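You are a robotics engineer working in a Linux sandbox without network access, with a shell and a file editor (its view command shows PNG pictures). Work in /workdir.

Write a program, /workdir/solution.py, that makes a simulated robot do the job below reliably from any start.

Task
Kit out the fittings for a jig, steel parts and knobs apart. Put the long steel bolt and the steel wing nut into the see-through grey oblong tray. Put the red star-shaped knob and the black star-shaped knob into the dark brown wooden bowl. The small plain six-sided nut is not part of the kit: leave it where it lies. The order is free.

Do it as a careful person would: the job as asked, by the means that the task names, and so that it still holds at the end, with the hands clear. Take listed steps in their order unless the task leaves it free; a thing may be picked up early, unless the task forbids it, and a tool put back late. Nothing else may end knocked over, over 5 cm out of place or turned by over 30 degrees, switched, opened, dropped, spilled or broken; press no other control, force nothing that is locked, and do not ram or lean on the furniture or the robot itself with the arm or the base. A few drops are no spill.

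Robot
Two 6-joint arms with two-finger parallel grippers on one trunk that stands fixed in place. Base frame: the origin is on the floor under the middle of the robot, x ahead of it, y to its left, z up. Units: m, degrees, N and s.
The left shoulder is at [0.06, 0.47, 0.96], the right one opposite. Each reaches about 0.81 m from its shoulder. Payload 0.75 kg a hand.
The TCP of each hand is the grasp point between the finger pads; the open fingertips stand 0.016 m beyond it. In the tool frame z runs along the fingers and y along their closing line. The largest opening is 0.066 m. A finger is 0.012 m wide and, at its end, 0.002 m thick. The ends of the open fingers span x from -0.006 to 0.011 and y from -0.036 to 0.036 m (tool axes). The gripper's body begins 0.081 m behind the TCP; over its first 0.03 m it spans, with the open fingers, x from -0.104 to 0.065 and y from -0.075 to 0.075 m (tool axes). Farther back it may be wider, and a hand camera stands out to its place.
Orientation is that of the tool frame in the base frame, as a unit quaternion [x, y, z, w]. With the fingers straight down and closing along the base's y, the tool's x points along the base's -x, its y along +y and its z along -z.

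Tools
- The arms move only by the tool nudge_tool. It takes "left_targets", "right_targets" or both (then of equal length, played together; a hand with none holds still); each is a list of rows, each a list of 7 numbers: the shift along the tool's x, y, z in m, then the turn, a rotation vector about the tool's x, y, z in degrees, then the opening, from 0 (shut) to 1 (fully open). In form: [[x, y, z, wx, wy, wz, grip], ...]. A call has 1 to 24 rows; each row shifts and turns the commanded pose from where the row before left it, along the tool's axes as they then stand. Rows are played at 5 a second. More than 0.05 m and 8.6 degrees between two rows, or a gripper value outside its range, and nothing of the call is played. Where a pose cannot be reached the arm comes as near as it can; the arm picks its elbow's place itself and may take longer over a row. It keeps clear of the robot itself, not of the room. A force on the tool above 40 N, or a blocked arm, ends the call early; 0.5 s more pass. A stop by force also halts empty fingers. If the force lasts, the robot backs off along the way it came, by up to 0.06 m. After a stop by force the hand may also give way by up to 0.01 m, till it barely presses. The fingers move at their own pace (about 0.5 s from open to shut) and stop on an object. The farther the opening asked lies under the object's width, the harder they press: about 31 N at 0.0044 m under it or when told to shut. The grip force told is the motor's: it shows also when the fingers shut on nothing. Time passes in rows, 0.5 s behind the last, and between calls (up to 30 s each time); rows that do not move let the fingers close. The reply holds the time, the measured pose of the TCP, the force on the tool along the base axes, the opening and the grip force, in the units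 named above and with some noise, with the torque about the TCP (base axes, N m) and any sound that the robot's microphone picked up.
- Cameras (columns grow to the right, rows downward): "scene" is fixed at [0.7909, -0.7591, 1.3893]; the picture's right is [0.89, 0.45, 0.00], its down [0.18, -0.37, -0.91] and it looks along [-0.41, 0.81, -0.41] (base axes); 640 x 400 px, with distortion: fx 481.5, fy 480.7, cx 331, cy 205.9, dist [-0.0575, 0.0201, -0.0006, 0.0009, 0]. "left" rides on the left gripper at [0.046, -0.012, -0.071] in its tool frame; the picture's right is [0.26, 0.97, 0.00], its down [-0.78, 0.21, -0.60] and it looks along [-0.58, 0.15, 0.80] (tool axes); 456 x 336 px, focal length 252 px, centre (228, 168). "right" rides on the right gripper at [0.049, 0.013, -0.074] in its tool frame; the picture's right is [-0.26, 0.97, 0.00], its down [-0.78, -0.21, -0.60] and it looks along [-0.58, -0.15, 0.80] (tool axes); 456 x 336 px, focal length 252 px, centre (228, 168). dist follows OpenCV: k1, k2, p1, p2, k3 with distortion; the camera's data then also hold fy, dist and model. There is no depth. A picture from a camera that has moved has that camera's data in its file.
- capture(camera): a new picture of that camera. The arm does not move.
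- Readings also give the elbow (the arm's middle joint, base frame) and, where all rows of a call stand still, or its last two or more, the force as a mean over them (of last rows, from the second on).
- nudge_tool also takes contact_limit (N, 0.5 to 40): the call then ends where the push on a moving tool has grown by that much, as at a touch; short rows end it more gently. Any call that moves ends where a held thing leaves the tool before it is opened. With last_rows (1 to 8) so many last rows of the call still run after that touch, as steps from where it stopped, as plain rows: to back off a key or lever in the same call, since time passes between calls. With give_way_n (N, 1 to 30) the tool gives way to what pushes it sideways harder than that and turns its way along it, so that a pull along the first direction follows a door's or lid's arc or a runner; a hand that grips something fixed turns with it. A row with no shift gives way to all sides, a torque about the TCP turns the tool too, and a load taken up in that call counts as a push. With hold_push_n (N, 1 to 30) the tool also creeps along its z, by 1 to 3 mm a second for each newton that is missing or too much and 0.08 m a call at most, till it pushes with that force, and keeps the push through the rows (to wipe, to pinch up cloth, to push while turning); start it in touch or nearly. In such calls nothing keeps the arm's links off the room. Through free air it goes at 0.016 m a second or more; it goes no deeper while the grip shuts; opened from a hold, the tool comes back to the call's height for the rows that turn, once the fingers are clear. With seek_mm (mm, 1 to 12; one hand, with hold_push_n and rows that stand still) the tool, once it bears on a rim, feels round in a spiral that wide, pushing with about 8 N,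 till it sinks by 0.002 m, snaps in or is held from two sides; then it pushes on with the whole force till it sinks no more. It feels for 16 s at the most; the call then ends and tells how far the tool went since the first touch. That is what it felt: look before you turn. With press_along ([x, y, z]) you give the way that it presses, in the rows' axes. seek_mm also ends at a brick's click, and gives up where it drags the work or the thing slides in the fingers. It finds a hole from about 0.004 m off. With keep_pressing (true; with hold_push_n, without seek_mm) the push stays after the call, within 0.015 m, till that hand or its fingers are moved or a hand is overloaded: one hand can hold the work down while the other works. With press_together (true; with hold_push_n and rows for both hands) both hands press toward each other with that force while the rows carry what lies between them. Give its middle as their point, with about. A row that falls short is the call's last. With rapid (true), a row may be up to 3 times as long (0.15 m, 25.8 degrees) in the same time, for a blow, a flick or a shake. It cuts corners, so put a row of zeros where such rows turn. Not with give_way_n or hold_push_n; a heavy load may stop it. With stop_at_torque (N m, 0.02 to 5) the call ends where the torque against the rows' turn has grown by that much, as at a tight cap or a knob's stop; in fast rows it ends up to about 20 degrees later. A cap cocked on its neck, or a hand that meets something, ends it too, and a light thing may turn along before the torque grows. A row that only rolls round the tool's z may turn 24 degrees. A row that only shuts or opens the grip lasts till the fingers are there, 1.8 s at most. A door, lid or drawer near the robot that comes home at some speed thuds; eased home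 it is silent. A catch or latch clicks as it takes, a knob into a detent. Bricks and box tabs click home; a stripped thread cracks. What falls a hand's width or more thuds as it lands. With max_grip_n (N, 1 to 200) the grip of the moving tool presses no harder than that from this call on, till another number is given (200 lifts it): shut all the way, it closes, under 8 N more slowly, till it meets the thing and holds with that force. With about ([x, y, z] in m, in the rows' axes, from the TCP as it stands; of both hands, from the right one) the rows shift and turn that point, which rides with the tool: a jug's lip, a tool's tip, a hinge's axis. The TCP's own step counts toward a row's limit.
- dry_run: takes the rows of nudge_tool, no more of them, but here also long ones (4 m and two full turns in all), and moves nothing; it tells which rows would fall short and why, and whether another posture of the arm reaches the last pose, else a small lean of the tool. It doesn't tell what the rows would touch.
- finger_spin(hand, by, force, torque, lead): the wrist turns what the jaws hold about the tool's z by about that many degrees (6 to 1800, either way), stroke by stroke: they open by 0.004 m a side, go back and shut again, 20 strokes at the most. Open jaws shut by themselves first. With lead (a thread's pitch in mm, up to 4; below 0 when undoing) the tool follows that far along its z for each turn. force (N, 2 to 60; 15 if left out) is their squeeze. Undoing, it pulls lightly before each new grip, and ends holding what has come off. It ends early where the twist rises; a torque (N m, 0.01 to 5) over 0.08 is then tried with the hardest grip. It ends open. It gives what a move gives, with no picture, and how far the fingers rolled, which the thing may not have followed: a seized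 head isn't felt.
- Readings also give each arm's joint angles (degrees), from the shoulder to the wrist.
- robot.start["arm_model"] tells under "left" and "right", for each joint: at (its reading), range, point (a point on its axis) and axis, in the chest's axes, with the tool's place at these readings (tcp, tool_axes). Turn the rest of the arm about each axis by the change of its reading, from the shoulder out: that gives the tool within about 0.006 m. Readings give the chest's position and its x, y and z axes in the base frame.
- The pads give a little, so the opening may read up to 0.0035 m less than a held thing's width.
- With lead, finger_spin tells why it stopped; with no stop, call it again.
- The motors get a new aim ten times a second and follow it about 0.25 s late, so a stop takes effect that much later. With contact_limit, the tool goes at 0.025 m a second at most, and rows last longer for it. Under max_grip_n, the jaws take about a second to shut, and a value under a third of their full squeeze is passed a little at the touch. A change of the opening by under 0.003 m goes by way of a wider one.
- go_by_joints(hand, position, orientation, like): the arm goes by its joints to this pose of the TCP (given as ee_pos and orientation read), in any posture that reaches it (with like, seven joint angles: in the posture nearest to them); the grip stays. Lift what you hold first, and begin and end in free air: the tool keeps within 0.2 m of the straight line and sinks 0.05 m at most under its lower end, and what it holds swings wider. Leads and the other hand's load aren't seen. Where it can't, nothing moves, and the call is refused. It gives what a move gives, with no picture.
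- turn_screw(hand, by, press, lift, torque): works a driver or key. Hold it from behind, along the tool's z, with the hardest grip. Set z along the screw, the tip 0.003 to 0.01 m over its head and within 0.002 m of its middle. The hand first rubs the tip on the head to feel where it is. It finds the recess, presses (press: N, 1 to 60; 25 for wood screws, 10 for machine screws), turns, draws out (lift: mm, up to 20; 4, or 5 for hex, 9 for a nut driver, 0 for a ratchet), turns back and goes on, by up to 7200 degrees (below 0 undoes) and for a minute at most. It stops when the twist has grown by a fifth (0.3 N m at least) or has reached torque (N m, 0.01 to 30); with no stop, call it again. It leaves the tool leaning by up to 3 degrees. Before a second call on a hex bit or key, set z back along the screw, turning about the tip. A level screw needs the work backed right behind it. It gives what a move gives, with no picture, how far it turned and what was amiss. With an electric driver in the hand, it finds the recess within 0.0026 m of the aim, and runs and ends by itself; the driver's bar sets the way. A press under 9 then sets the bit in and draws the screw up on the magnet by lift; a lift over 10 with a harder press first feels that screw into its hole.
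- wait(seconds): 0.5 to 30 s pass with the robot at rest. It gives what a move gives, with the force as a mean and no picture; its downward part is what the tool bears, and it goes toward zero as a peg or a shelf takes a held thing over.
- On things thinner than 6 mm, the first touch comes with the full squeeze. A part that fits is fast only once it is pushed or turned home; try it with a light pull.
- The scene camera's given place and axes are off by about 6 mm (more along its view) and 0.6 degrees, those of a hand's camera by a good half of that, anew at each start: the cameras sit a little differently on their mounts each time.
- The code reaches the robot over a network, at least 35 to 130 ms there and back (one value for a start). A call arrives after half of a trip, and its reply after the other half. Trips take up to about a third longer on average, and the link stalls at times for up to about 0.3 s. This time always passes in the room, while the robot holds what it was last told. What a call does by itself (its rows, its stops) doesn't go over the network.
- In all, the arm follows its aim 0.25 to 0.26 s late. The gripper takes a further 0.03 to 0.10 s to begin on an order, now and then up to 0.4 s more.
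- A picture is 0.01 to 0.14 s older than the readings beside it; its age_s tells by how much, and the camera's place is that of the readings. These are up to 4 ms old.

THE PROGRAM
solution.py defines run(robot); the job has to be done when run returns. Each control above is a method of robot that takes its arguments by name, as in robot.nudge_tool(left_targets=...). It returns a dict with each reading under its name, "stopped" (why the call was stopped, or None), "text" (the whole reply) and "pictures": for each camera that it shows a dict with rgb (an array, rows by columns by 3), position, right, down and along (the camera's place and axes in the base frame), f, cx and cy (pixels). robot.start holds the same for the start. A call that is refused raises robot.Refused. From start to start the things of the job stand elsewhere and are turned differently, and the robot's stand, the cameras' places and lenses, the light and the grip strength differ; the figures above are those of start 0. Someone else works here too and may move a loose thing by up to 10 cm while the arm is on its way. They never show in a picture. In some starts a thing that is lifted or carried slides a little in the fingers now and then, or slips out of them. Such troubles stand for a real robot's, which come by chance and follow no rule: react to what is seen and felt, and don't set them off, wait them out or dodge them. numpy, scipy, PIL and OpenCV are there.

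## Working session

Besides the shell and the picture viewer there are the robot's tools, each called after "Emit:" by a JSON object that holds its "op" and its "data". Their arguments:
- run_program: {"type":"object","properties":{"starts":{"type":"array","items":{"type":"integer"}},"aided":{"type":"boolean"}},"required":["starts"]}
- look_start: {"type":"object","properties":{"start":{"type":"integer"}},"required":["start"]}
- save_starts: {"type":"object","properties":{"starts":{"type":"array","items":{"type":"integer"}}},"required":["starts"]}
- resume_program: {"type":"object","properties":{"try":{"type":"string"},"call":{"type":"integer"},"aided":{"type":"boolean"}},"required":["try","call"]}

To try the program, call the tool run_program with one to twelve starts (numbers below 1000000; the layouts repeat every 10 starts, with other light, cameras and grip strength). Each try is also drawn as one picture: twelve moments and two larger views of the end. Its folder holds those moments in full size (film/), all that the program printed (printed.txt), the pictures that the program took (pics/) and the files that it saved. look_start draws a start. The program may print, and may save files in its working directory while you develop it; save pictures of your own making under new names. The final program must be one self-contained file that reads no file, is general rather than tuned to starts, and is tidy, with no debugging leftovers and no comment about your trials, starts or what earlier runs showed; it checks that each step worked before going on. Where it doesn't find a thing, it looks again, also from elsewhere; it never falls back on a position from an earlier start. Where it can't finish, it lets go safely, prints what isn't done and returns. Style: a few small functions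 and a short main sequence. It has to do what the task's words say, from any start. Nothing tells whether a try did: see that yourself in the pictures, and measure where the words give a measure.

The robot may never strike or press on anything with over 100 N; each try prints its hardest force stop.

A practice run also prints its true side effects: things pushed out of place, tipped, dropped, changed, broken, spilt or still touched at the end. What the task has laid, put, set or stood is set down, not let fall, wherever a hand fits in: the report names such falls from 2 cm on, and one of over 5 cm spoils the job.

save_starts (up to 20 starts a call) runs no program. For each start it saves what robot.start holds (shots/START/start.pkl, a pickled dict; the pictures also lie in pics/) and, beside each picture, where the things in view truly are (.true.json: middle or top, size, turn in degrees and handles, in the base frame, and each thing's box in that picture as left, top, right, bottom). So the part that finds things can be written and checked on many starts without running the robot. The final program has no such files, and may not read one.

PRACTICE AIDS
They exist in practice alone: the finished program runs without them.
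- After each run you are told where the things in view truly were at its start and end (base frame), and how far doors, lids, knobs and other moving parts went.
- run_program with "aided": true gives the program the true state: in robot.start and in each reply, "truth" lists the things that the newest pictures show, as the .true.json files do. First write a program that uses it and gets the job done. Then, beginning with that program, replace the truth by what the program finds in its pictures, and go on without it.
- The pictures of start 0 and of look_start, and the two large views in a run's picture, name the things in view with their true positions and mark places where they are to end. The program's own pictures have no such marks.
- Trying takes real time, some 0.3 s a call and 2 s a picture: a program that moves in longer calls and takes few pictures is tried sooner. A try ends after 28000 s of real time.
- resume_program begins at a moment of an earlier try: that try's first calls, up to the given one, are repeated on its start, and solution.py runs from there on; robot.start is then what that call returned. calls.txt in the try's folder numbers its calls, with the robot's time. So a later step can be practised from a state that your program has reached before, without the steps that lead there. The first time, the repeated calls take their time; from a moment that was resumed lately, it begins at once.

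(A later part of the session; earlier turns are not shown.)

Emit:
{"op": "run_program", "data": {"starts": [52,2,12,22,32,42], "aided": true}}

```text
start 52: the program ran to its end; ended at 274 s after 213 calls; force stops 0; side effects: none; picture: runs/020_start52/film.png
truly, at the start (base frame, m): bolt middle [0.69, -0.302, 0.939], turned -125.0 degrees; clear parts tray middle [0.507, -0.135, 0.947], turned 134.0 degrees; wing nut middle [0.762, -0.178, 0.94], turned 154.0 degrees; star knob middle [0.557, 0.244, 0.95], turned -26.0 degrees; turned walnut bowl middle [0.695, 0.103, 0.957], turned -14.0 degrees; star knob middle [0.793, 0.255, 0.95], turned 40.0 degrees
truly, at the end (base frame, m): bolt middle [0.481, -0.164, 0.942], turned -145.0 degrees; clear parts tray middle [0.507, -0.135, 0.947], turned 134.0 degrees; wing nut middle [0.542, -0.12, 0.943], turned 132.0 degrees; star knob middle [0.693, 0.109, 0.956], turned -28.0 degrees; turned walnut bowl middle [0.695, 0.103, 0.957], turned -14.0 degrees; star knob middle [0.672, 0.097, 0.97], turned 9.0 degrees
truly, parts that move: end chest top drawer slides from 0 (shut) to 420 (open) mm: 0 at the start, 0 to 0 on the way, 0 at the end; end chest second drawer slides from 0 (shut) to 420 (open) mm: 0 at the start, 0 to 0 on the way, 0 at the end
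48s]    go right err [-0.7  3.9  1.9] turn 1.2 D 0.566 F [4.7, 3.2, 6.3] open 0.0662 
[195 249s]    go right err [0.4 1.6 0.2] turn 0.3 D 0.566 F [16.9, 12.3, 7.5] open 0.0662 
[196 249s]   follow tray [2.6 0.  0.  0. ] 0.92/0.9
[196 249s]   inside bolt 0 [ 4.870e-01 -1.710e-01  3.752e+00  2.000e-03] 0.50/1.0 [array([0., 0., 0.])]
[196 249s]   inside bolt 0 [ 0.559 -0.117  1.284  0.002] 0.24/1.0 [array([76., 59.,  0.])]
[196 249s]   way left [0.35 0.08 1.2 ] gap 0.162
[197 251s]    go left err [ 3.   2.3 -2.1] turn 0.4 D 0.550 F [-1.5, -0.6, -4.5] open 0.0658 
[198 252s]    go right err [ 1.1 -0.1 -1.3] turn 0.4 D 0.573 F [-20.5, -15.1, -9.9] open 0.0662 
[199 252s]   follow tray [-2.6  0.6  0.7  0. ] 0.93/0.3
[199 252s]   inside wing nut 0 [ 5.440e-01 -1.320e-01  2.293e+00  2.000e-03] 0.63/1.0 [array([ 0., -0.,  0.])]
[199 252s]   way right [ 0.45 -0.09  1.18] gap 0.085
[200 255s]    go right err [ 3.1  3.9 -1.3] turn 1.0 D 0.553 F [16.8, 16.5, 13.4] open 0.0662 
[201 256s]    go right err [-0.4  0.2  0.1] turn 0.5 D 0.553 F [15.6, 18.3, 14.0] open 0.0662 
[202 259s]    go left err [ 9.1 -8.1 -9.8] turn 1.7 D 0.560 F [-19.9, 11.8, -5.0] open 0.0658 
[203 260s]    go left err [ 1.8  0.7 -1.1] turn 0.5 D 0.560 F [22.6, -13.3, 5.1] open 0.0658 
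[204 260s]   follow bowl [-0.9  0.   0.   0. ] 0.83/1.0
[204 260s]   inside red knob 0 [0.703 0.115 0.    0.01 ] 0.77/0.3 [array([14., 18.,  0.])]
[204 260s]   way right [ 0.45 -0.11  1.18] gap 0.170
[205 262s]    go right err [-1.3  0.8  4.8] turn 1.0 D 0.545 F [11.7, 13.4, 9.3] open 0.0662 
[206 263s]    go right err [ 0.9  1.1 -0.7] turn 0.5 D 0.545 F [-12.6, -11.5, -13.2] open 0.0662 
[207 264s]    go left err [-1.9 -1.2  0.5] turn 0.2 D 0.574 F [-21.5, 14.1, -8.2] open 0.0658 
[208 264s]   follow bowl [ 1.4 -0.9  0.   0. ] 0.83/1.0
[208 264s]   inside black knob 0 [0.693 0.074 0.    0.01 ] 0.80/0.8 [array([ 0., -0.,  0.])]
[209 267s]    go right err [-6.5 -2.1 17. ] turn 1.4 D 0.473 F [10.0, 7.0, 9.2] open 0.0662 
[210 269s]    go right err [ 4.1  2.2 -3.7] turn 0.8 D 0.473 F [1.5, 2.3, 9.2] open 0.0662 
[211 270s]    go right err [-0.9 -1.7  3.4] turn 0.9 D 0.473 F [9.9, 7.4, 11.1] open 0.0662 
[212 273s]    go left err [1.8 1.5 7.4] turn 3.6 D 0.481 F [10.4, -6.5, 7.4] open 0.0658 
[213 274s]    go left err [ 1.5  1.6 -0.2] turn 0.4 D 0.481 F [11.2, -4.4, 9.6] open 0.0658 
The bolt is in the tray.
The wing nut is in the tray.
The red knob is in the bowl.
The black knob is in the bowl.
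peak MB 501 cpu 28.830576

start 2: the program ran to its end; ended at 251 s after 195 calls; force stops 0; side effects: none; picture: runs/020_start2/film.png
truly, at the start (base frame, m): bolt middle [0.69, -0.302, 0.939], turned -125.0 degrees; clear parts tray middle [0.507, -0.135, 0.947], turned 134.0 degrees; wing nut middle [0.762, -0.178, 0.94], turned 154.0 degrees; star knob middle [0.557, 0.244, 0.95], turned -26.0 degrees; turned walnut bowl middle [0.695, 0.103, 0.957], turned -14.0 degrees; star knob middle [0.793, 0.255, 0.95], turned 40.0 degrees
truly, at the end (base frame, m): bolt middle [0.48, -0.16, 0.942], turned -145.0 degrees; clear parts tray middle [0.507, -0.135, 0.947], turned 134.0 degrees; star knob middle [0.694, 0.11, 0.956], turned -23.0 degrees; turned walnut bowl middle [0.695, 0.103, 0.957], turned -14.0 degrees; star knob middle [0.672, 0.098, 0.97], turned 0.0 degrees
truly, parts that move: end chest top drawer slides from 0 (shut) to 420 (open) mm: 0 at the start, 0 to 0 on the way, 0 at the end; end chest second drawer slides from 0 (shut) to 420 (open) mm: 0 at the start, 0 to 0 on the way, 0 at the end
14.0, 11.3] open 0.066 
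[175 225s]    go right err [-6.  -3.8 22.7] turn 2.6 D 0.567 F [2.3, 3.7, 4.9] open 0.0658 
[176 226s]    go right err [-0.6 -0.7 -1.9] turn 0.4 D 0.567 F [-5.4, -4.8, -0.6] open 0.0658 
[177 226s]   follow tray [2.6 2.6 1.1 0. ] 0.94/1.0
[177 226s]   inside bolt 0 [ 4.880e-01 -1.670e-01  3.752e+00  2.000e-03] 0.49/1.0 [array([1., 0., 0.])]
[177 226s]   way left [0.35 0.1  1.2 ] gap 0.164
[178 227s]    go left err [-2.3  0.7  4.6] turn 0.8 D 0.538 F [9.0, -13.3, 11.5] open 0.066 
[179 228s]    go left err [ 1.2  0.3 -2.1] turn 0.4 D 0.538 F [1.6, -2.5, 7.1] open 0.066 
[180 230s]    go right err [ 0.1  0.4 -0.1] turn 0.6 D 0.561 F [2.6, 1.1, 4.8] open 0.0658 
[181 231s]    go right err [-1.1  0.8 -2.8] turn 0.2 D 0.561 F [19.9, 16.5, 8.9] open 0.0658 
[182 231s]   follow tray [-1.9 -2.6 -1.4  0. ] 0.96/0.2
[182 231s]   inside wing nut 0 [ 0.55  -0.105  0.65   0.002] 0.50/1.0 [array([-0.,  0.,  0.])]
[182 231s]   way right [ 0.45 -0.09  1.18] gap 0.103
[183 233s]    go right err [ 0.8 -0.2 -6.1] turn 1.2 D 0.556 F [13.0, 12.3, 8.8] open 0.0658 
[184 234s]    go right err [-1.6 -0.7 -4.8] turn 0.7 D 0.556 F [1.7, 2.5, -7.1] open 0.0658 
[185 237s]    go left err [ 4.4  2.2 -9.7] turn 1.4 D 0.562 F [-19.9, 10.2, -5.3] open 0.066 
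[186 238s]    go left err [ 2.4  0.2 -3.7] turn 0.5 D 0.562 F [4.6, -1.8, -5.3] open 0.066 
[187 238s]   follow bowl [ 0.9 -1.8  0.   0. ] 0.82/0.9
[187 238s]   inside red knob 0 [0.709 0.116 0.    0.01 ] 0.77/0.3 [array([17., 18.,  0.])]
[187 238s]   way right [ 0.45 -0.1   1.18] gap 0.170
[188 240s]    go right err [-0.8 -0.1  3.5] turn 0.4 D 0.547 F [15.5, 17.7, 13.5] open 0.0658 
[189 241s]    go left err [-0.6 -2.4  3.8] turn 0.2 D 0.571 F [-21.1, 15.0, -8.0] open 0.066 
[190 241s]   follow bowl [0.9 0.  0.  0. ] 0.82/1.0
[190 241s]   inside black knob 0 [0.694 0.078 0.    0.01 ] 0.83/0.8 [array([ 1., -1.,  0.])]
[191 244s]    go right err [-9.7 -1.   4.4] turn 1.1 D 0.473 F [10.2, 6.8, 9.5] open 0.0658 
[192 245s]    go right err [ 2.5 -0.5 -4.5] turn 0.9 D 0.473 F [-10.6, -4.9, -9.9] open 0.0658 
[193 246s]    go right err [-1.3 -1.5  3.9] turn 1.1 D 0.473 F [0.7, 0.6, -4.9] open 0.0658 
[194 250s]    go left err [1.2 0.2 9.1] turn 3.7 D 0.480 F [10.7, -5.7, 8.6] open 0.066 
[195 251s]    go left err [ 2.1  0.7 -0.8] turn 0.5 D 0.480 F [10.7, -3.8, 9.7] open 0.066 
The bolt is in the tray.
The wing nut is in the tray.
The red knob is in the bowl.
The black knob is in the bowl.
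peak MB 471 cpu 23.724486

start 12: the program ran to its end; ended at 253 s after 204 calls; force stops 0; side effects: none; picture: runs/020_start12/film.png
truly, at the start (base frame, m): bolt middle [0.69, -0.302, 0.939], turned -125.0 degrees; clear parts tray middle [0.507, -0.135, 0.947], turned 134.0 degrees; wing nut middle [0.762, -0.178, 0.94], turned 154.0 degrees; star knob middle [0.557, 0.244, 0.95], turned -26.0 degrees; turned walnut bowl middle [0.695, 0.103, 0.957], turned -14.0 degrees; star knob middle [0.792, 0.255, 0.95], turned 40.0 degrees
truly, at the end (base frame, m): bolt middle [0.481, -0.162, 0.942], turned -145.0 degrees; clear parts tray middle [0.506, -0.135, 0.947], turned 134.0 degrees; wing nut middle [0.506, -0.114, 0.943], turned -146.0 degrees; star knob middle [0.686, 0.104, 0.956], turned -32.0 degrees; turned walnut bowl middle [0.695, 0.103, 0.957], turned -14.0 degrees; star knob middle [0.692, 0.13, 0.97], turned 15.0 degrees
truly, parts that move: end chest top drawer slides from 0 (shut) to 420 (open) mm: 0 at the start, 0 to 0 on the way, 0 at the end; end chest second drawer slides from 0 (shut) to 420 (open) mm: 0 at the start, 0 to 0 on the way, 0 at the end
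659 
[186 228s]   follow tray [1.3 2.6 1.4 0. ] 0.96/0.9
[186 228s]   inside bolt 0 [ 4.89e-01 -1.70e-01  3.74e+00  2.00e-03] 0.56/1.0 [array([ 0., -0.,  0.])]
[186 228s]   inside bolt 0 [ 0.558 -0.12   1.41   0.002] 0.42/1.0 [array([72., 54.,  0.])]
[186 228s]   way left [0.33 0.07 1.22] gap 0.133
[187 229s]    go left err [ 3.5 -2.  -0.1] turn 0.9 D 0.585 F [-12.3, 16.0, -18.7] open 0.0654 
[188 230s]    go left err [-0.5  2.7 -0.4] turn 0.9 D 0.585 F [0.0, 1.9, -9.3] open 0.0654 
[189 231s]    go right err [ 0.5 -0.6 -5.8] turn 0.5 D 0.578 F [-20.9, -16.3, -11.0] open 0.0659 
[190 231s]   follow tray [-1.3 -2.6 -1.4  0. ] 0.96/0.6
[190 231s]   inside wing nut 0 [ 0.51  -0.126  0.573  0.002] 0.56/1.0 [array([0., 0., 0.])]
[190 231s]   inside wing nut 1 [ 0.562 -0.102  1.596  0.002] 0.36/1.0 [array([54., 24., -2.])]
[190 231s]   way right [ 0.44 -0.09  1.18] gap 0.076
[191 234s]    go right err [ 3.4  1.4 -3.8] turn 1.2 D 0.549 F [15.0, 15.4, 13.8] open 0.0659 
[192 235s]    go right err [-0.7  0.9 -1.6] turn 0.6 D 0.549 F [9.6, 12.3, 4.7] open 0.0659 
[193 238s]    go left err [ 4.8  1.3 16.3] turn 2.8 D 0.560 F [-19.2, 11.3, -6.8] open 0.0654 
[194 239s]    go left err [-0.5  0.7 -2.7] turn 0.6 D 0.560 F [19.1, -10.8, 4.6] open 0.0654 
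[195 239s]   follow bowl [-0.9  0.   0.   0. ] 0.82/1.0
[195 239s]   inside red knob 0 [0.679 0.076 0.    0.01 ] 0.73/0.2 [array([ -7., -20.,   0.])]
[195 239s]   way right [ 0.47 -0.08  1.18] gap 0.147
[196 241s]    go right err [-0.2 -0.4 -1.5] turn 0.4 D 0.571 F [-18.2, -16.9, -17.8] open 0.0659 
[197 242s]    go left err [-1.7 -1.6  1.9] turn 0.7 D 0.576 F [-23.3, 11.5, -8.5] open 0.0654 
[198 243s]    go left err [ 1.8 -0.9  1.7] turn 0.3 D 0.576 F [-22.2, 12.6, -7.9] open 0.0654 
[199 243s]   follow bowl [ 1.4 -0.5  0.   0. ] 0.81/1.0
[199 243s]   inside black knob 0 [0.713 0.108 0.    0.01 ] 0.84/0.9 [array([-0.,  0.,  0.])]
[200 246s]    go right err [-7.6 -1.9 20.2] turn 1.8 D 0.472 F [11.1, 7.3, 9.0] open 0.0659 
[201 247s]    go right err [ 4.2  1.3 -3. ] turn 0.9 D 0.472 F [1.1, 1.3, 8.3] open 0.0659 
[202 248s]    go right err [-0.6 -0.8  2.3] turn 0.9 D 0.472 F [11.3, 5.3, 11.9] open 0.0659 
[203 252s]    go left err [-0.3 -4.7  3.6] turn 3.2 D 0.481 F [8.6, -6.6, 6.8] open 0.0654 
[204 253s]    go left err [ 1.9  1.2 -2. ] turn 0.7 D 0.481 F [2.5, 0.2, 5.0] open 0.0654 
The bolt is in the tray.
The wing nut is in the tray.
The red knob is in the bowl.
The black knob is in the bowl.
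peak MB 470 cpu 23.51126

start 22: the program ran to its end; ended at 260 s after 202 calls; force stops 0; side effects: none; picture: runs/020_start22/film.png
truly, at the start (base frame, m): bolt middle [0.69, -0.302, 0.939], turned -125.0 degrees; clear parts tray middle [0.507, -0.135, 0.947], turned 134.0 degrees; wing nut middle [0.762, -0.178, 0.94], turned 154.0 degrees; star knob middle [0.557, 0.244, 0.95], turned -26.0 degrees; turned walnut bowl middle [0.695, 0.103, 0.957], turned -14.0 degrees; star knob middle [0.792, 0.255, 0.95], turned 40.0 degrees
truly, at the end (base frame, m): bolt middle [0.542, -0.123, 0.942], turned -165.0 degrees; clear parts tray middle [0.505, -0.137, 0.947], turned 134.0 degrees; wing nut middle [0.481, -0.159, 0.943], turned -141.0 degrees; star knob middle [0.7, 0.107, 0.956], turned -25.0 degrees; turned walnut bowl middle [0.695, 0.103, 0.957], turned -14.0 degrees; star knob middle [0.672, 0.111, 0.969], turned 49.0 degrees
truly, parts that move: end chest top drawer slides from 0 (shut) to 420 (open) mm: 0 at the start, 0 to 0 on the way, 0 at the end; end chest second drawer slides from 0 (shut) to 420 (open) mm: 0 at the start, 0 to 0 on the way, 0 at the end
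8 
[183 233s]    go left err [-1.9 -2.7 -2.4] turn 0.3 D 0.556 F [10.9, -16.0, 14.1] open 0.0658 
[184 235s]    go right err [-0.4  1.3 -0.1] turn 1.2 D 0.575 F [-17.4, -14.2, -10.1] open 0.0654 
[185 236s]    go right err [ 0.7 -0.4 -0.9] turn 0.2 D 0.575 F [26.4, 17.3, 12.0] open 0.0654 
[186 236s]   follow tray [-5.1 -0.6  0.   0. ] 0.93/0.3
[186 236s]   inside bolt 0 [ 5.520e-01 -1.340e-01  3.403e+00  2.000e-03] 0.50/1.0 [array([-2., -2.,  0.])]
[186 236s]   inside bolt 0 [ 0.59  -0.123  0.237  0.002] 0.36/1.0 [array([43., 10.,  0.])]
[186 236s]   way left [0.31 0.05 1.2 ] gap 0.167
[187 238s]    go left err [-0.8 -0.3 -0.1] turn 0.4 D 0.550 F [9.6, -15.5, 11.2] open 0.0658 
[188 240s]    go right err [-1.8  2.   2.9] turn 0.5 D 0.565 F [12.0, 8.0, 2.6] open 0.0654 
[189 240s]   follow tray [2.6 0.  0.  0. ] 0.93/1.0
[189 240s]   inside wing nut 0 [ 0.482 -0.17   0.599  0.002] 0.51/1.0 [array([-2.,  0.,  0.])]
[189 240s]   way right [ 0.45 -0.09  1.18] gap 0.076
[190 242s]    go right err [ 2.7  1.4 -3.8] turn 1.1 D 0.557 F [17.3, 18.6, 14.7] open 0.0654 
[191 243s]    go right err [-0.7  1.4 -1.8] turn 0.2 D 0.557 F [16.5, 18.4, 14.8] open 0.0654 
[192 246s]    go left err [12.5 -9.1 -8.1] turn 1.2 D 0.568 F [-22.9, 13.5, -7.8] open 0.0658 
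[193 248s]    go left err [ 1.9  1.6 -0.3] turn 0.3 D 0.568 F [24.1, -15.3, 6.7] open 0.0658 
[194 248s]   follow bowl [-1.4  0.   0.   0. ] 0.82/1.0
[194 248s]   inside red knob 0 [0.72  0.122 0.    0.01 ] 0.59/0.2 [array([23., 24.,  0.])]
[194 248s]   way right [ 0.45 -0.1   1.18] gap 0.172
[195 249s]    go right err [-0.3  0.  -0.9] turn 0.3 D 0.551 F [14.8, 17.8, 14.1] open 0.0654 
[196 250s]    go left err [1.1 2.9 1.6] turn 0.4 D 0.571 F [-20.8, 13.2, -8.1] open 0.0658 
[197 250s]   follow bowl [ 1.4 -0.9  0.   0. ] 0.83/1.0
[197 250s]   inside black knob 0 [0.694 0.088 0.    0.01 ] 0.79/0.8 [array([-1.,  0.,  0.])]
[198 254s]    go right err [-8.9  1.1  5.5] turn 1.6 D 0.473 F [8.2, 6.5, 6.6] open 0.0654 
[199 255s]    go right err [ 2.1 -0.  -5. ] turn 0.9 D 0.473 F [-10.1, -4.9, -11.9] open 0.0654 
[200 256s]    go right err [-1.7 -1.6  4.2] turn 0.9 D 0.473 F [3.2, 1.5, -2.5] open 0.0654 
[201 259s]    go left err [ 1.8 -2.4  7.8] turn 3.3 D 0.481 F [9.7, -5.7, 6.4] open 0.0658 
[202 260s]    go left err [1.1 0.6 0.4] turn 0.2 D 0.481 F [11.0, -3.8, 9.8] open 0.0658 
The bolt is in the tray.
The wing nut is in the tray.
The red knob is in the bowl.
The black knob is in the bowl.
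peak MB 471 cpu 26.434302

start 32: the program ran to its end; ended at 308 s after 237 calls; force stops 0; side effects: none; picture: runs/020_start32/film.png
truly, at the start (base frame, m): bolt middle [0.69, -0.302, 0.939], turned -125.0 degrees; clear parts tray middle [0.507, -0.135, 0.947], turned 134.0 degrees; wing nut middle [0.762, -0.178, 0.94], turned 154.0 degrees; star knob middle [0.557, 0.244, 0.95], turned -26.0 degrees; turned walnut bowl middle [0.695, 0.103, 0.957], turned -14.0 degrees; star knob middle [0.793, 0.255, 0.95], turned 40.0 degrees
truly, at the end (base frame, m): bolt middle [0.477, -0.161, 0.942], turned -148.0 degrees; clear parts tray middle [0.506, -0.135, 0.947], turned 134.0 degrees; wing nut middle [0.523, -0.118, 0.943], turned -168.0 degrees; star knob middle [0.689, 0.107, 0.956], turned -51.0 degrees; turned walnut bowl middle [0.695, 0.103, 0.957], turned -14.0 degrees; star knob middle [0.678, 0.088, 0.97], turned 23.0 degrees
truly, parts that move: end chest top drawer slides from 0 (shut) to 420 (open) mm: 0 at the start, 0 to 0 on the way, 0 at the end; end chest second drawer slides from 0 (shut) to 420 (open) mm: 0 at the start, 0 to 0 on the way, 0 at the end
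] gap 0.094
[217 280s]    go left err [-14.5  -2.8  -5.5] turn 1.3 D 0.547 F [0.8, 0.3, -8.5] open 0.0663 
[218 281s]    go left err [-0.1 -4.  -3.1] turn 0.5 D 0.547 F [-8.6, 13.4, -13.5] open 0.0663 
[219 283s]    go right err [-4.4 -0.4  2.2] turn 1.0 D 0.568 F [-6.8, -3.3, -2.5] open 0.0661 
[220 284s]    go right err [1.8 0.8 1.2] turn 0.5 D 0.568 F [-18.5, -14.1, -9.9] open 0.0661 
[221 284s]   follow tray [0.6 1.9 1.4 0. ] 0.95/0.9
[221 284s]   inside bolt 0 [ 4.840e-01 -1.690e-01  3.702e+00  2.000e-03] 0.49/1.0 [array([-1., -0.,  0.])]
[221 284s]   way left [0.33 0.08 1.2 ] gap 0.166
[222 286s]    go left err [2.1 1.4 4.4] turn 0.4 D 0.543 F [9.2, -14.8, 12.7] open 0.0663 
[223 287s]    go right err [ 2.7  1.1 -1.3] turn 0.5 D 0.563 F [22.7, 17.5, 10.4] open 0.0661 
[224 287s]   follow tray [-1.3 -1.3 -0.7  0. ] 0.95/0.4
[224 287s]   inside wing nut 0 [ 0.525 -0.129  0.224  0.002] 0.55/1.0 [array([0., 0., 0.])]
[224 287s]   way right [ 0.45 -0.09  1.18] gap 0.095
[225 290s]    go right err [ 2.7 -0.4 -4.1] turn 1.1 D 0.554 F [10.2, 9.6, 5.3] open 0.0661 
[226 291s]    go right err [0.1 1.1 1.3] turn 0.4 D 0.554 F [15.2, 15.4, 12.0] open 0.0661 
[227 294s]    go left err [ 8.6 -3.3 -7.1] turn 2.1 D 0.561 F [-20.3, 11.7, -5.6] open 0.0663 
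[228 295s]    go left err [ 1.8  0.9 -0.4] turn 0.3 D 0.561 F [22.6, -12.7, 5.7] open 0.0663 
[229 295s]   follow bowl [-0.5 -0.5  0.   0. ] 0.82/1.0
[229 295s]   inside red knob 0 [0.695 0.111 0.    0.01 ] 0.78/0.3 [array([ 8., 16.,  0.])]
[229 295s]   way right [ 0.45 -0.11  1.18] gap 0.169
[230 297s]    go right err [-2.1  0.8  1.3] turn 0.6 D 0.546 F [16.0, 16.2, 13.4] open 0.0661 
[231 298s]    go right err [ 0.8  1.6 -2.3] turn 0.2 D 0.546 F [-15.1, -14.4, -13.7] open 0.0661 
[232 299s]    go left err [-2.3 -1.   1. ] turn 0.1 D 0.582 F [-23.3, 15.5, -9.0] open 0.0663 
[233 299s]   follow bowl [2.3 0.  0.  0. ] 0.80/1.0
[233 299s]   inside black knob 0 [0.698 0.066 0.    0.01 ] 0.81/1.0 [array([ 1., -1.,  0.])]
[234 303s]    go right err [-6.5  1.4 14.3] turn 1.2 D 0.474 F [9.9, 7.1, 10.0] open 0.0661 
[235 304s]    go right err [ 2.5  1.5 -3.4] turn 0.5 D 0.474 F [1.0, 2.2, 9.4] open 0.0661 
[236 307s]    go left err [5.3 2.1 6. ] turn 3.2 D 0.481 F [10.4, -6.0, 8.4] open 0.0663 
[237 308s]    go left err [ 0.8  0.6 -0.2] turn 0.4 D 0.481 F [11.1, -4.1, 9.2] open 0.0663 
The bolt is in the tray.
The wing nut is in the tray.
The red knob is in the bowl.
The black knob is in the bowl.
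peak MB 529 cpu 30.28098

start 42: the program ran to its end; ended at 283 s after 216 calls; force stops 0; side effects: none; picture: runs/020_start42/film.png
truly, at the start (base frame, m): bolt middle [0.69, -0.302, 0.939], turned -125.0 degrees; clear parts tray middle [0.507, -0.135, 0.947], turned 134.0 degrees; wing nut middle [0.762, -0.178, 0.94], turned 154.0 degrees; star knob middle [0.557, 0.244, 0.95], turned -26.0 degrees; turned walnut bowl middle [0.695, 0.103, 0.957], turned -14.0 degrees; star knob middle [0.792, 0.255, 0.95], turned 40.0 degrees; spare bar lamp middle [0.527, 0.767, 0.941], turned -172.0 degrees
truly, at the end (base frame, m): bolt middle [0.53, -0.111, 0.942], turned -144.0 degrees; clear parts tray middle [0.507, -0.135, 0.947], turned 134.0 degrees; wing nut middle [0.479, -0.158, 0.943], turned -166.0 degrees; star knob middle [0.691, 0.107, 0.956], turned -52.0 degrees; turned walnut bowl middle [0.695, 0.103, 0.957], turned -14.0 degrees; star knob middle [0.673, 0.091, 0.97], turned 32.0 degrees
truly, parts that move: end chest top drawer slides from 0 (shut) to 420 (open) mm: 0 at the start, 0 to 0 on the way, 0 at the end; end chest second drawer slides from 0 (shut) to 420 (open) mm: 0 at the start, 0 to 0 on the way, 0 at the end
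 255s]    go left err [-1.4  1.3  2.9] turn 0.3 D 0.541 F [8.8, -14.1, 12.1] open 0.0657 
[197 257s]    go right err [-3.  -0.  -3.2] turn 1.0 D 0.570 F [-22.1, -16.4, -13.3] open 0.0661 
[198 258s]    go right err [0.2 0.8 0.6] turn 0.3 D 0.570 F [-20.9, -15.9, -13.9] open 0.0661 
[199 258s]   follow tray [-3.2 -2.6 -1.4  0. ] 0.95/0.4
[199 258s]   inside bolt 0 [ 5.380e-01 -1.200e-01  3.765e+00  2.000e-03] 0.50/1.0 [array([1., 1., 0.])]
[199 258s]   way left [0.3  0.06 1.2 ] gap 0.160
[200 260s]    go left err [-0.4  1.6 -1.3] turn 0.3 D 0.545 F [-7.1, 15.1, -13.7] open 0.0657 
[201 261s]    go right err [0.5 1.5 3.8] turn 0.5 D 0.565 F [17.7, 14.2, 7.3] open 0.0661 
[202 262s]    go right err [-0.1  0.  -0.3] turn 0.6 D 0.565 F [22.7, 16.7, 12.1] open 0.0661 
[203 262s]   follow tray [3.9 2.6 1.4 0. ] 0.94/1.0
[203 262s]   inside wing nut 0 [ 0.48  -0.169  0.25   0.002] 0.46/1.0 [array([0., 0., 0.])]
[203 262s]   way right [ 0.45 -0.09  1.18] gap 0.080
[204 265s]    go right err [ 2.7 -0.9 -1. ] turn 1.5 D 0.553 F [16.7, 17.2, 13.6] open 0.0661 
[205 266s]    go right err [-1.3  0.8 -1. ] turn 0.2 D 0.553 F [-8.1, -7.0, -11.1] open 0.0661 
[206 269s]    go left err [ 6.9 -0.5 -4.8] turn 1.2 D 0.561 F [-20.4, 11.9, -7.9] open 0.0657 
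[207 270s]    go left err [ 1.7  0.5 -0.2] turn 0.2 D 0.561 F [23.7, -14.3, 5.4] open 0.0657 
[208 270s]   follow bowl [-0.5  0.5  0.   0. ] 0.84/1.0
[208 270s]   inside red knob 0 [0.7   0.108 0.    0.01 ] 0.76/0.3 [array([11., 14.,  0.])]
[208 270s]   way right [ 0.45 -0.11  1.18] gap 0.170
[209 272s]    go right err [-0.2  0.2  3.8] turn 0.4 D 0.543 F [15.3, 16.1, 13.2] open 0.0661 
[210 273s]    go left err [-0.6 -2.3  1.2] turn 0.4 D 0.577 F [-21.5, 13.9, -8.4] open 0.0657 
[211 273s]   follow bowl [ 1.4 -0.9  0.   0. ] 0.81/1.0
[211 273s]   inside black knob 0 [0.694 0.067 0.    0.01 ] 0.84/0.8 [array([ 1., -1.,  0.])]
[212 276s]    go right err [-9.4  0.2  6.3] turn 1.4 D 0.473 F [11.6, 7.5, 9.2] open 0.0661 
[213 277s]    go right err [ 3.4 -0.2 -4.3] turn 0.9 D 0.473 F [-10.3, -4.9, -12.1] open 0.0661 
[214 278s]    go right err [ 0.3 -1.3  3.6] turn 0.6 D 0.473 F [0.7, -0.6, -10.9] open 0.0661 
[215 282s]    go left err [ 3.8 -2.3  6. ] turn 3.8 D 0.479 F [9.9, -6.7, 7.4] open 0.0657 
[216 283s]    go left err [ 1.3  1.4 -0.3] turn 0.5 D 0.479 F [10.4, -4.0, 10.3] open 0.0657 
The bolt is in the tray.
The wing nut is in the tray.
The red knob is in the bowl.
The black knob is in the bowl.
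peak MB 486 cpu 29.409812
```

```bash
cd /workdir && for s in 52 2 12 22 32 42; do echo "== $s"; grep -E "gripped| grasp |^[a-z ]+: |stop|release" runs/020_start$s/printed.txt | cut -c1-170; done
```

```text
== 52
[34 45s]  grasp bolt right margin 3 tilt 36 heading 44 yaw 234 open 0.066 D 0.566
bolt: it is not where it was
[53 79s]  grasp bolt right margin 3 tilt 22 heading 50 yaw 234 open 0.066 D 0.562
[70 98s]  gripped bolt 0.0084 33.2 at [ 5.2 -0.4 11.4]
[70 98s]  release cost 5.9 tilt 24 load [-0.026 -0.025  0.012] bottom 0.004 D 0.468 back 0.000 wide 0.002
[88 120s]  grasp wing nut right margin 3 tilt 60 heading 6 yaw -23 open 0.066 D 0.593
[105 138s]  gripped wing nut 0.0133 33.2 at [ 9.4 -0.3  5. ]
[105 138s]  release cost 10.7 tilt 40 load [0.034 0.016 0.014] bottom 0.004 D 0.556 back 0.000 wide -0.004
[126 165s]  grasp red knob left margin 3 tilt 46 heading -25 yaw 0 open 0.066 D 0.443
[140 181s]  gripped red knob 0.0063 32.8 at [6.4 0.8 5. ]
[140 181s]  release cost 20.9 tilt 56 load [-0.019  0.012  0.038] bottom 0.022 D 0.575 back 0.008 wide -0.001
[157 203s]  grasp black knob left margin 3 tilt 70 heading -18 yaw 0 open 0.066 D 0.600
[173 219s]  gripped black knob 0.0064 33.3 at [ 5.  -0.4  0.7]
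[173 219s]  release cost 26.1 tilt 60 load [-0.035 -0.008  0.045] bottom 0.029 D 0.569 back 0.000 wide -0.000
== 2
[34 45s]  grasp bolt right margin 3 tilt 36 heading 44 yaw 233 open 0.066 D 0.569
[48 70s]  gripped bolt 0.0087 30.9 at [7.5 1.1 9.5]
[48 70s]  release cost 6.1 tilt 36 load [-0.026 -0.025  0.012] bottom 0.004 D 0.429 back 0.000 wide 0.002
[67 95s]  grasp wing nut right margin 3 tilt 60 heading 6 yaw 154 open 0.066 D 0.596
[84 114s]  gripped wing nut 0.013 31.1 at [11.4  0.7  5.7]
[84 114s]  release cost 10.1 tilt 40 load [0.039 0.037 0.014] bottom 0.004 D 0.503 back 0.000 wide -0.007
[103 138s]  grasp red knob left margin 3 tilt 46 heading -25 yaw 0 open 0.066 D 0.444
[119 156s]  gripped red knob 0.0061 30.9 at [6.6 0.1 4.7]
[119 156s]  release cost 21.2 tilt 60 load [-0.019  0.012  0.04 ] bottom 0.023 D 0.567 back 0.000 wide -0.000
[138 180s]  grasp black knob left margin 3 tilt 70 heading -17 yaw 0 open 0.066 D 0.603
[153 195s]  gripped black knob 0.0063 30.6 at [ 6.9 -0.  -0.9]
[153 195s]  release cost 26.1 tilt 60 load [-0.036  0.     0.046] bottom 0.029 D 0.569 back 0.000 wide 0.001
== 12
[34 44s]  grasp bolt right margin 3 tilt 36 heading 44 yaw 234 open 0.066 D 0.570
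[49 69s]  gripped bolt 0.0083 33.1 at [ 6.   1.  10.9]
[49 69s]  release cost 6.1 tilt 36 load [-0.026 -0.025  0.012] bottom 0.004 D 0.429 back 0.000 wide 0.002
[65 90s]  grasp wing nut right margin 3 tilt 60 heading 6 yaw 156 open 0.066 D 0.597
[81 106s]  gripped wing nut 0.0133 33.5 at [ 8.  -1.4 10.6]
[81 106s]  release cost 10.6 tilt 44 load [0.005 0.021 0.015] bottom 0.005 D 0.459 back 0.000 wide -0.013
[100 129s]  grasp red knob left margin 3 tilt 46 heading -25 yaw 0 open 0.066 D 0.444
[122 153s]  gripped red knob 0.0062 33.1 at [5.8 0.3 4.1]
[122 153s]  release cost 21.1 tilt 56 load [-0.013  0.018  0.039] bottom 0.022 D 0.578 back 0.008 wide -0.001
[141 176s]  grasp black knob left margin 3 tilt 70 heading -17 yaw 0 open 0.066 D 0.599
[159 194s]  gripped black knob 0.0065 33.1 at [ 6.8 -0.3 -0.7]
[159 194s]  release cost 28.0 tilt 60 load [0.    0.036 0.047] bottom 0.030 D 0.581 back 0.008 wide 0.000
== 22
[34 46s]  grasp bolt right margin 3 tilt 36 heading 44 yaw 235 open 0.066 D 0.569
[51 75s]  gripped bolt 0.0083 29.1 at [6.8 0.4 9.9]
[51 75s]  release cost 6.2 tilt 36 load [0.034 0.016 0.012] bottom 0.004 D 0.507 back 0.000 wide 0.002
[69 98s]  grasp wing nut right margin 3 tilt 60 heading 6 yaw 156 open 0.066 D 0.597
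[85 115s]  gripped wing nut 0.0118 28.4 at [11.9  1.   3.8]
[85 115s]  release cost 10.4 tilt 40 load [-0.027 -0.024  0.014] bottom 0.004 D 0.416 back 0.000 wide -0.008
[105 140s]  grasp red knob left margin 3 tilt 46 heading -25 yaw 0 open 0.066 D 0.444
[122 160s]  gripped red knob 0.0064 28.9 at [ 5.8 -1.3  4.6]
[122 160s]  release cost 21.1 tilt 56 load [-0.013  0.018  0.038] bottom 0.022 D 0.579 back 0.011 wide -0.001
[142 184s]  grasp black knob left margin 3 tilt 70 heading -17 yaw 0 open 0.066 D 0.600
[160 203s]  gripped black knob 0.0065 28.6 at [ 5.1  0.6 -0.4]
[160 203s]  release cost 25.9 tilt 60 load [-0.035  0.008  0.044] bottom 0.028 D 0.574 back 0.003 wide -0.000
== 32
[34 46s]  grasp bolt right margin 3 tilt 36 heading 44 yaw 234 open 0.066 D 0.568
bolt: it is not where it was
[55 82s]  grasp bolt right margin 3 tilt 30 heading 49 yaw 234 open 0.066 D 0.565
[73 102s]  gripped bolt 0.0 24.4 at [ 5.7 -0.7 11.7]
bolt: the grip missed it
[81 114s]  grasp bolt right margin 3 tilt 26 heading 49 yaw 234 open 0.066 D 0.567
[95 130s]  gripped bolt 0.0083 30.5 at [ 5.1  0.  11.5]
[95 130s]  release cost 5.9 tilt 28 load [-0.026 -0.025  0.012] bottom 0.004 D 0.456 back 0.000 wide 0.000
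[112 152s]  grasp wing nut right margin 3 tilt 60 heading 6 yaw -24 open 0.066 D 0.595
[134 177s]  gripped wing nut 0.0132 31.0 at [10.   0.9  4.2]
[134 177s]  release cost 10.5 tilt 40 load [0.013 0.012 0.015] bottom 0.004 D 0.467 back 0.000 wide -0.009
[151 198s]  grasp red knob left margin 3 tilt 46 heading -25 yaw 0 open 0.066 D 0.444
[165 215s]  gripped red knob 0.0066 31.7 at [ 7.2 -0.5  5.7]
[165 215s]  release cost 20.1 tilt 56 load [-0.019  0.012  0.037] bottom 0.020 D 0.578 back 0.011 wide -0.001
[180 235s]  grasp black knob left margin 3 tilt 70 heading -17 yaw 0 open 0.066 D 0.599
[197 253s]  gripped black knob 0.0065 30.6 at [ 4.6 -1.6  4.6]
[197 253s]  release cost 26.8 tilt 60 load [-0.032 -0.016  0.046] bottom 0.030 D 0.573 back 0.003 wide 0.000
== 42
[34 46s]  grasp bolt right margin 3 tilt 36 heading 44 yaw 234 open 0.066 D 0.569
[48 72s]  gripped bolt 0.0085 26.5 at [ 5.7  0.6 11. ]
[48 72s]  release cost 6.1 tilt 36 load [0.013 0.012 0.012] bottom 0.004 D 0.475 back 0.000 wide 0.002
bolt: it slipped out of the fingers
[57 86s]  grasp bolt right margin 3 tilt 34 heading 39 yaw 227 open 0.066 D 0.564
[71 102s]  gripped bolt 0.0084 25.6 at [6.1 0.2 9.3]
[71 102s]  release cost 5.9 tilt 36 load [0.026 0.025 0.012] bottom 0.004 D 0.492 back 0.000 wide 0.000
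[90 126s]  grasp wing nut right margin 3 tilt 60 heading 6 yaw 159 open 0.066 D 0.594
[105 142s]  gripped wing nut 0.0133 26.0 at [10.3  1.5  5.3]
[105 142s]  release cost 9.8 tilt 44 load [-0.027 -0.024  0.016] bottom 0.006 D 0.400 back 0.000 wide -0.004
[124 166s]  grasp red knob left margin 3 tilt 46 heading -25 yaw 0 open 0.066 D 0.443
[138 183s]  gripped red knob 0.0066 26.1 at [ 5.2 -0.1  5.6]
[138 183s]  release cost 20.8 tilt 56 load [-0.013  0.018  0.038] bottom 0.022 D 0.578 back 0.008 wide -0.001
[158 209s]  grasp black knob left margin 3 tilt 70 heading -17 yaw 0 open 0.066 D 0.603
[174 225s]  gripped black knob 0.0066 26.1 at [ 6.3 -1.6 -1.3]
[174 225s]  release cost 27.0 tilt 60 load [-0.032 -0.016  0.045] bottom 0.029 D 0.578 back 0.006 wide -0.000
```

```bash
cd /workdir && sed -n '/^\[55 /,/^\[96 /p' runs/020_start32/printed.txt | cut -c1-170; ls runs/020_start32/pics | head -60; cat mm.py
```

```text
[55 82s]   cand bolt 0 [ 0.671 -0.378  4.077  0.   ] 0.77/1.0
[55 82s]  grasp bolt right margin 3 tilt 30 heading 49 yaw 234 open 0.066 D 0.565
[55 82s]   way left [0.32 0.07 1.19] gap 0.348
[56 85s]    go left err [ 0.  -0.7  7.8] turn 1.2 D 0.537 F [6.8, -8.8, 5.0] open 0.0658 
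[57 86s]    go left err [-0.2 -0.8  2.6] turn 0.6 D 0.537 F [9.2, -12.9, 11.5] open 0.0658 
[59 89s]    go right err [-7.2  0.1 14.9] turn 3.0 D 0.565 F [-26.4, 1.8, -9.5] open 0.0658 
[60 90s]    go right err [ 1.1 -2.6  0.4] turn 0.4 D 0.565 F [-25.4, -0.1, -6.3] open 0.0658 
[61 90s]   follow tray [ 0.   0.  -0.7  0. ] 0.90/1.0
[62 90s]   follow bolt [ 0.9 -2.2  2.1  0. ] 0.80/1.0
[63 93s]    go right err [ 0.1 -0.2 -2.4] turn 0.3 D 0.564 F [-6.2, 0.0, 2.2] open 0.0658 
[64 93s]   follow bolt [-0.4  0.   0.7  0. ] 0.72/1.0
[65 94s]    go right err [-0.4  0.4 -0.5] turn 0.3 D 0.564 F [-26.4, -2.1, -3.5] open 0.0658 
[66 94s]   follow bolt [0. 0. 0. 0.] 0.65/1.0
[67 96s]    go right err [ 2.1 -0.6  2.8] turn 0.6 D 0.565 F [-27.4, -3.0, -2.6] open 0.0658 
[68 97s]    go right err [2.1 0.1 3.3] turn 0.7 D 0.565 F [10.3, 0.6, 0.8] open 0.0658 
[69 98s]    go right err [0.1 1.  1.3] turn 0.4 D 0.565 F [17.4, 1.2, 2.0] open 0.0658 
[70 99s]    go right err [-1.2  0.9 -1.5] turn 0.4 D 0.565 F [23.6, 0.6, 3.4] open 0.066 
[71 100s]    go right err [-0.2  0.7  1. ] turn 0.1 D 0.565 F [-5.8, -0.9, -4.8] open 0.0659 
[72 100s]   follow bolt [0.  0.  0.7 0. ] 0.66/1.0
[73 102s]  gripped bolt 0.0 24.4 at [ 5.7 -0.7 11.7]
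bolt: the grip missed it
[75 105s]    go right err [-2.5 -0.7 -4.7] turn 0.9 D 0.586 F [-13.7, -1.7, -9.5] open 0.018 
[76 107s]   way left [ 0.43 -0.08  1.1 ] gap 0.220
[77 110s]    go left err [ 1.3 -4.4  1.4] turn 1.4 D 0.584 F [-11.0, 17.5, -6.9] open 0.0658 
[78 111s]    go left err [-0.1  0.9 -2.7] turn 0.5 D 0.584 F [16.2, -25.7, 9.2] open 0.0658 
[79 113s]    go right err [ 0.4  3.4 12.5] turn 2.2 D 0.559 F [3.8, 0.9, -5.0] open 0.0657 
[80 114s]    go right err [1.3 0.6 0.6] turn 0.3 D 0.559 F [23.2, 5.1, 12.9] open 0.0657 
[81 114s]   cand bolt 0 [ 0.662 -0.371  4.077  0.   ] 0.75/1.0
[81 114s]  grasp bolt right margin 3 tilt 26 heading 49 yaw 234 open 0.066 D 0.567
[81 114s]   way left [0.32 0.07 1.19] gap 0.380
[82 117s]    go left err [-0.9  1.1  1.9] turn 1.2 D 0.537 F [10.5, -13.4, 9.1] open 0.0658 
[83 118s]    go left err [ 0.2 -2.1 -3.2] turn 0.6 D 0.537 F [-7.7, 13.6, -12.1] open 0.0658 
[85 121s]    go right err [ 1.5  0.3 -6.1] turn 1.0 D 0.572 F [-29.3, 0.2, -10.2] open 0.0657 
[86 122s]    go right err [ 2.  -0.9 -2.5] turn 0.6 D 0.572 F [18.3, -0.1, 0.7] open 0.0657 
[87 122s]   follow tray [ 0.   0.  -2.9  0. ] 0.90/1.0
[88 122s]   follow bolt [ 1.8 -0.9  0.7  0. ] 0.78/1.0
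[89 125s]    go right err [ 1.8 -1.2  1. ] turn 0.4 D 0.569 F [-17.2, -2.4, -1.6] open 0.0657 
[90 125s]   follow bolt [-0.4  0.   0.7  0. ] 0.74/1.0
[91 126s]    go right err [1.9 0.7 4. ] turn 0.6 D 0.568 F [2.1, -1.2, 6.1] open 0.0657 
[92 126s]   follow bolt [0. 0. 0. 0.] 0.67/1.0
[93 128s]    go right err [-0.3  0.2  0.7] turn 0.3 D 0.568 F [6.1, -0.6, 6.9] open 0.0657 
[94 128s]   follow bolt [-0.4  0.   0.7  0. ] 0.65/1.0
[95 130s]  gripped bolt 0.0083 30.5 at [ 5.1  0.  11.5]
[95 130s]  release cost 5.9 tilt 28 load [-0.026 -0.025  0.012] bottom 0.004 D 0.456 back 0.000 wide 0.000
[95 130s]   way left [0.32 0.07 1.19] gap 0.176
[96 133s]    go right err [ 3.3 -0.4  6.9] turn 0.6 D 0.585 F [-6.4, -0.6, -6.8] open 0.0084 
000_left.json
000_left.png
000_right.json
000_right.png
000_scene.json
000_scene.png
002_right.json
002_right.png
005_right.json
005_right.png
007_right.json
007_right.png
010_right.json
010_right.png
012_right.json
012_right.png
014_right.json
014_right.png
017_right.json
017_right.png
019_right.json
019_right.png
023_left.json
023_left.png
025_left.json
025_left.png
028_left.json
028_left.png
030_left.json
030_left.png
033_left.json
033_left.png
035_left.json
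035_left.png
037_left.json
037_left.png
040_left.json
040_left.png
049_left.json
049_left.png
050_right.json
050_right.png
052_right.json
052_right.png
067_right.json
067_right.png
074_left.json
074_left.png
075_right.json
075_right.png
078_right.json
078_right.png
080_right.json
080_right.png
087_right.json
087_right.png
098_right.json
098_right.png
105_left.json
105_left.png
import sys,cv2,numpy as np
ims=[]
for s in sys.argv[2:]:
    d,ps=s.split(':')
    for p in ps.split(','):
        import glob; f=glob.glob(f'runs/{d}/pics/{int(p):03d}_*.png')[0]
        ims.append(cv2.putText(cv2.imread(f),f'{d[-2:]}:{p}',(5,18),0,.6,(0,0,255),2))
while len(ims)%4: ims.append(ims[0]*0)
cv2.imwrite(f'v/{sys.argv[1]}.png',np.vstack([np.hstack(ims[i:i+4]) for i in range(0,len(ims),4)]))
```

```bash
cd /workdir && ls runs/020_start32/pics | grep png | sed -n 20,40p | tr '\n' ' '; python3 mm.py a 020_start32:75,78,80,87,98
```

```text
049_left.png 050_right.png 052_right.png 067_right.png 074_left.png 075_right.png 078_right.png 080_right.png 087_right.png 098_right.png 105_left.png 106_right.png 109_right.png 111_right.png 113_right.png 120_left.png 124_left.png 134_right.png 142_left.png 143_right.png 145_right.png 
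```

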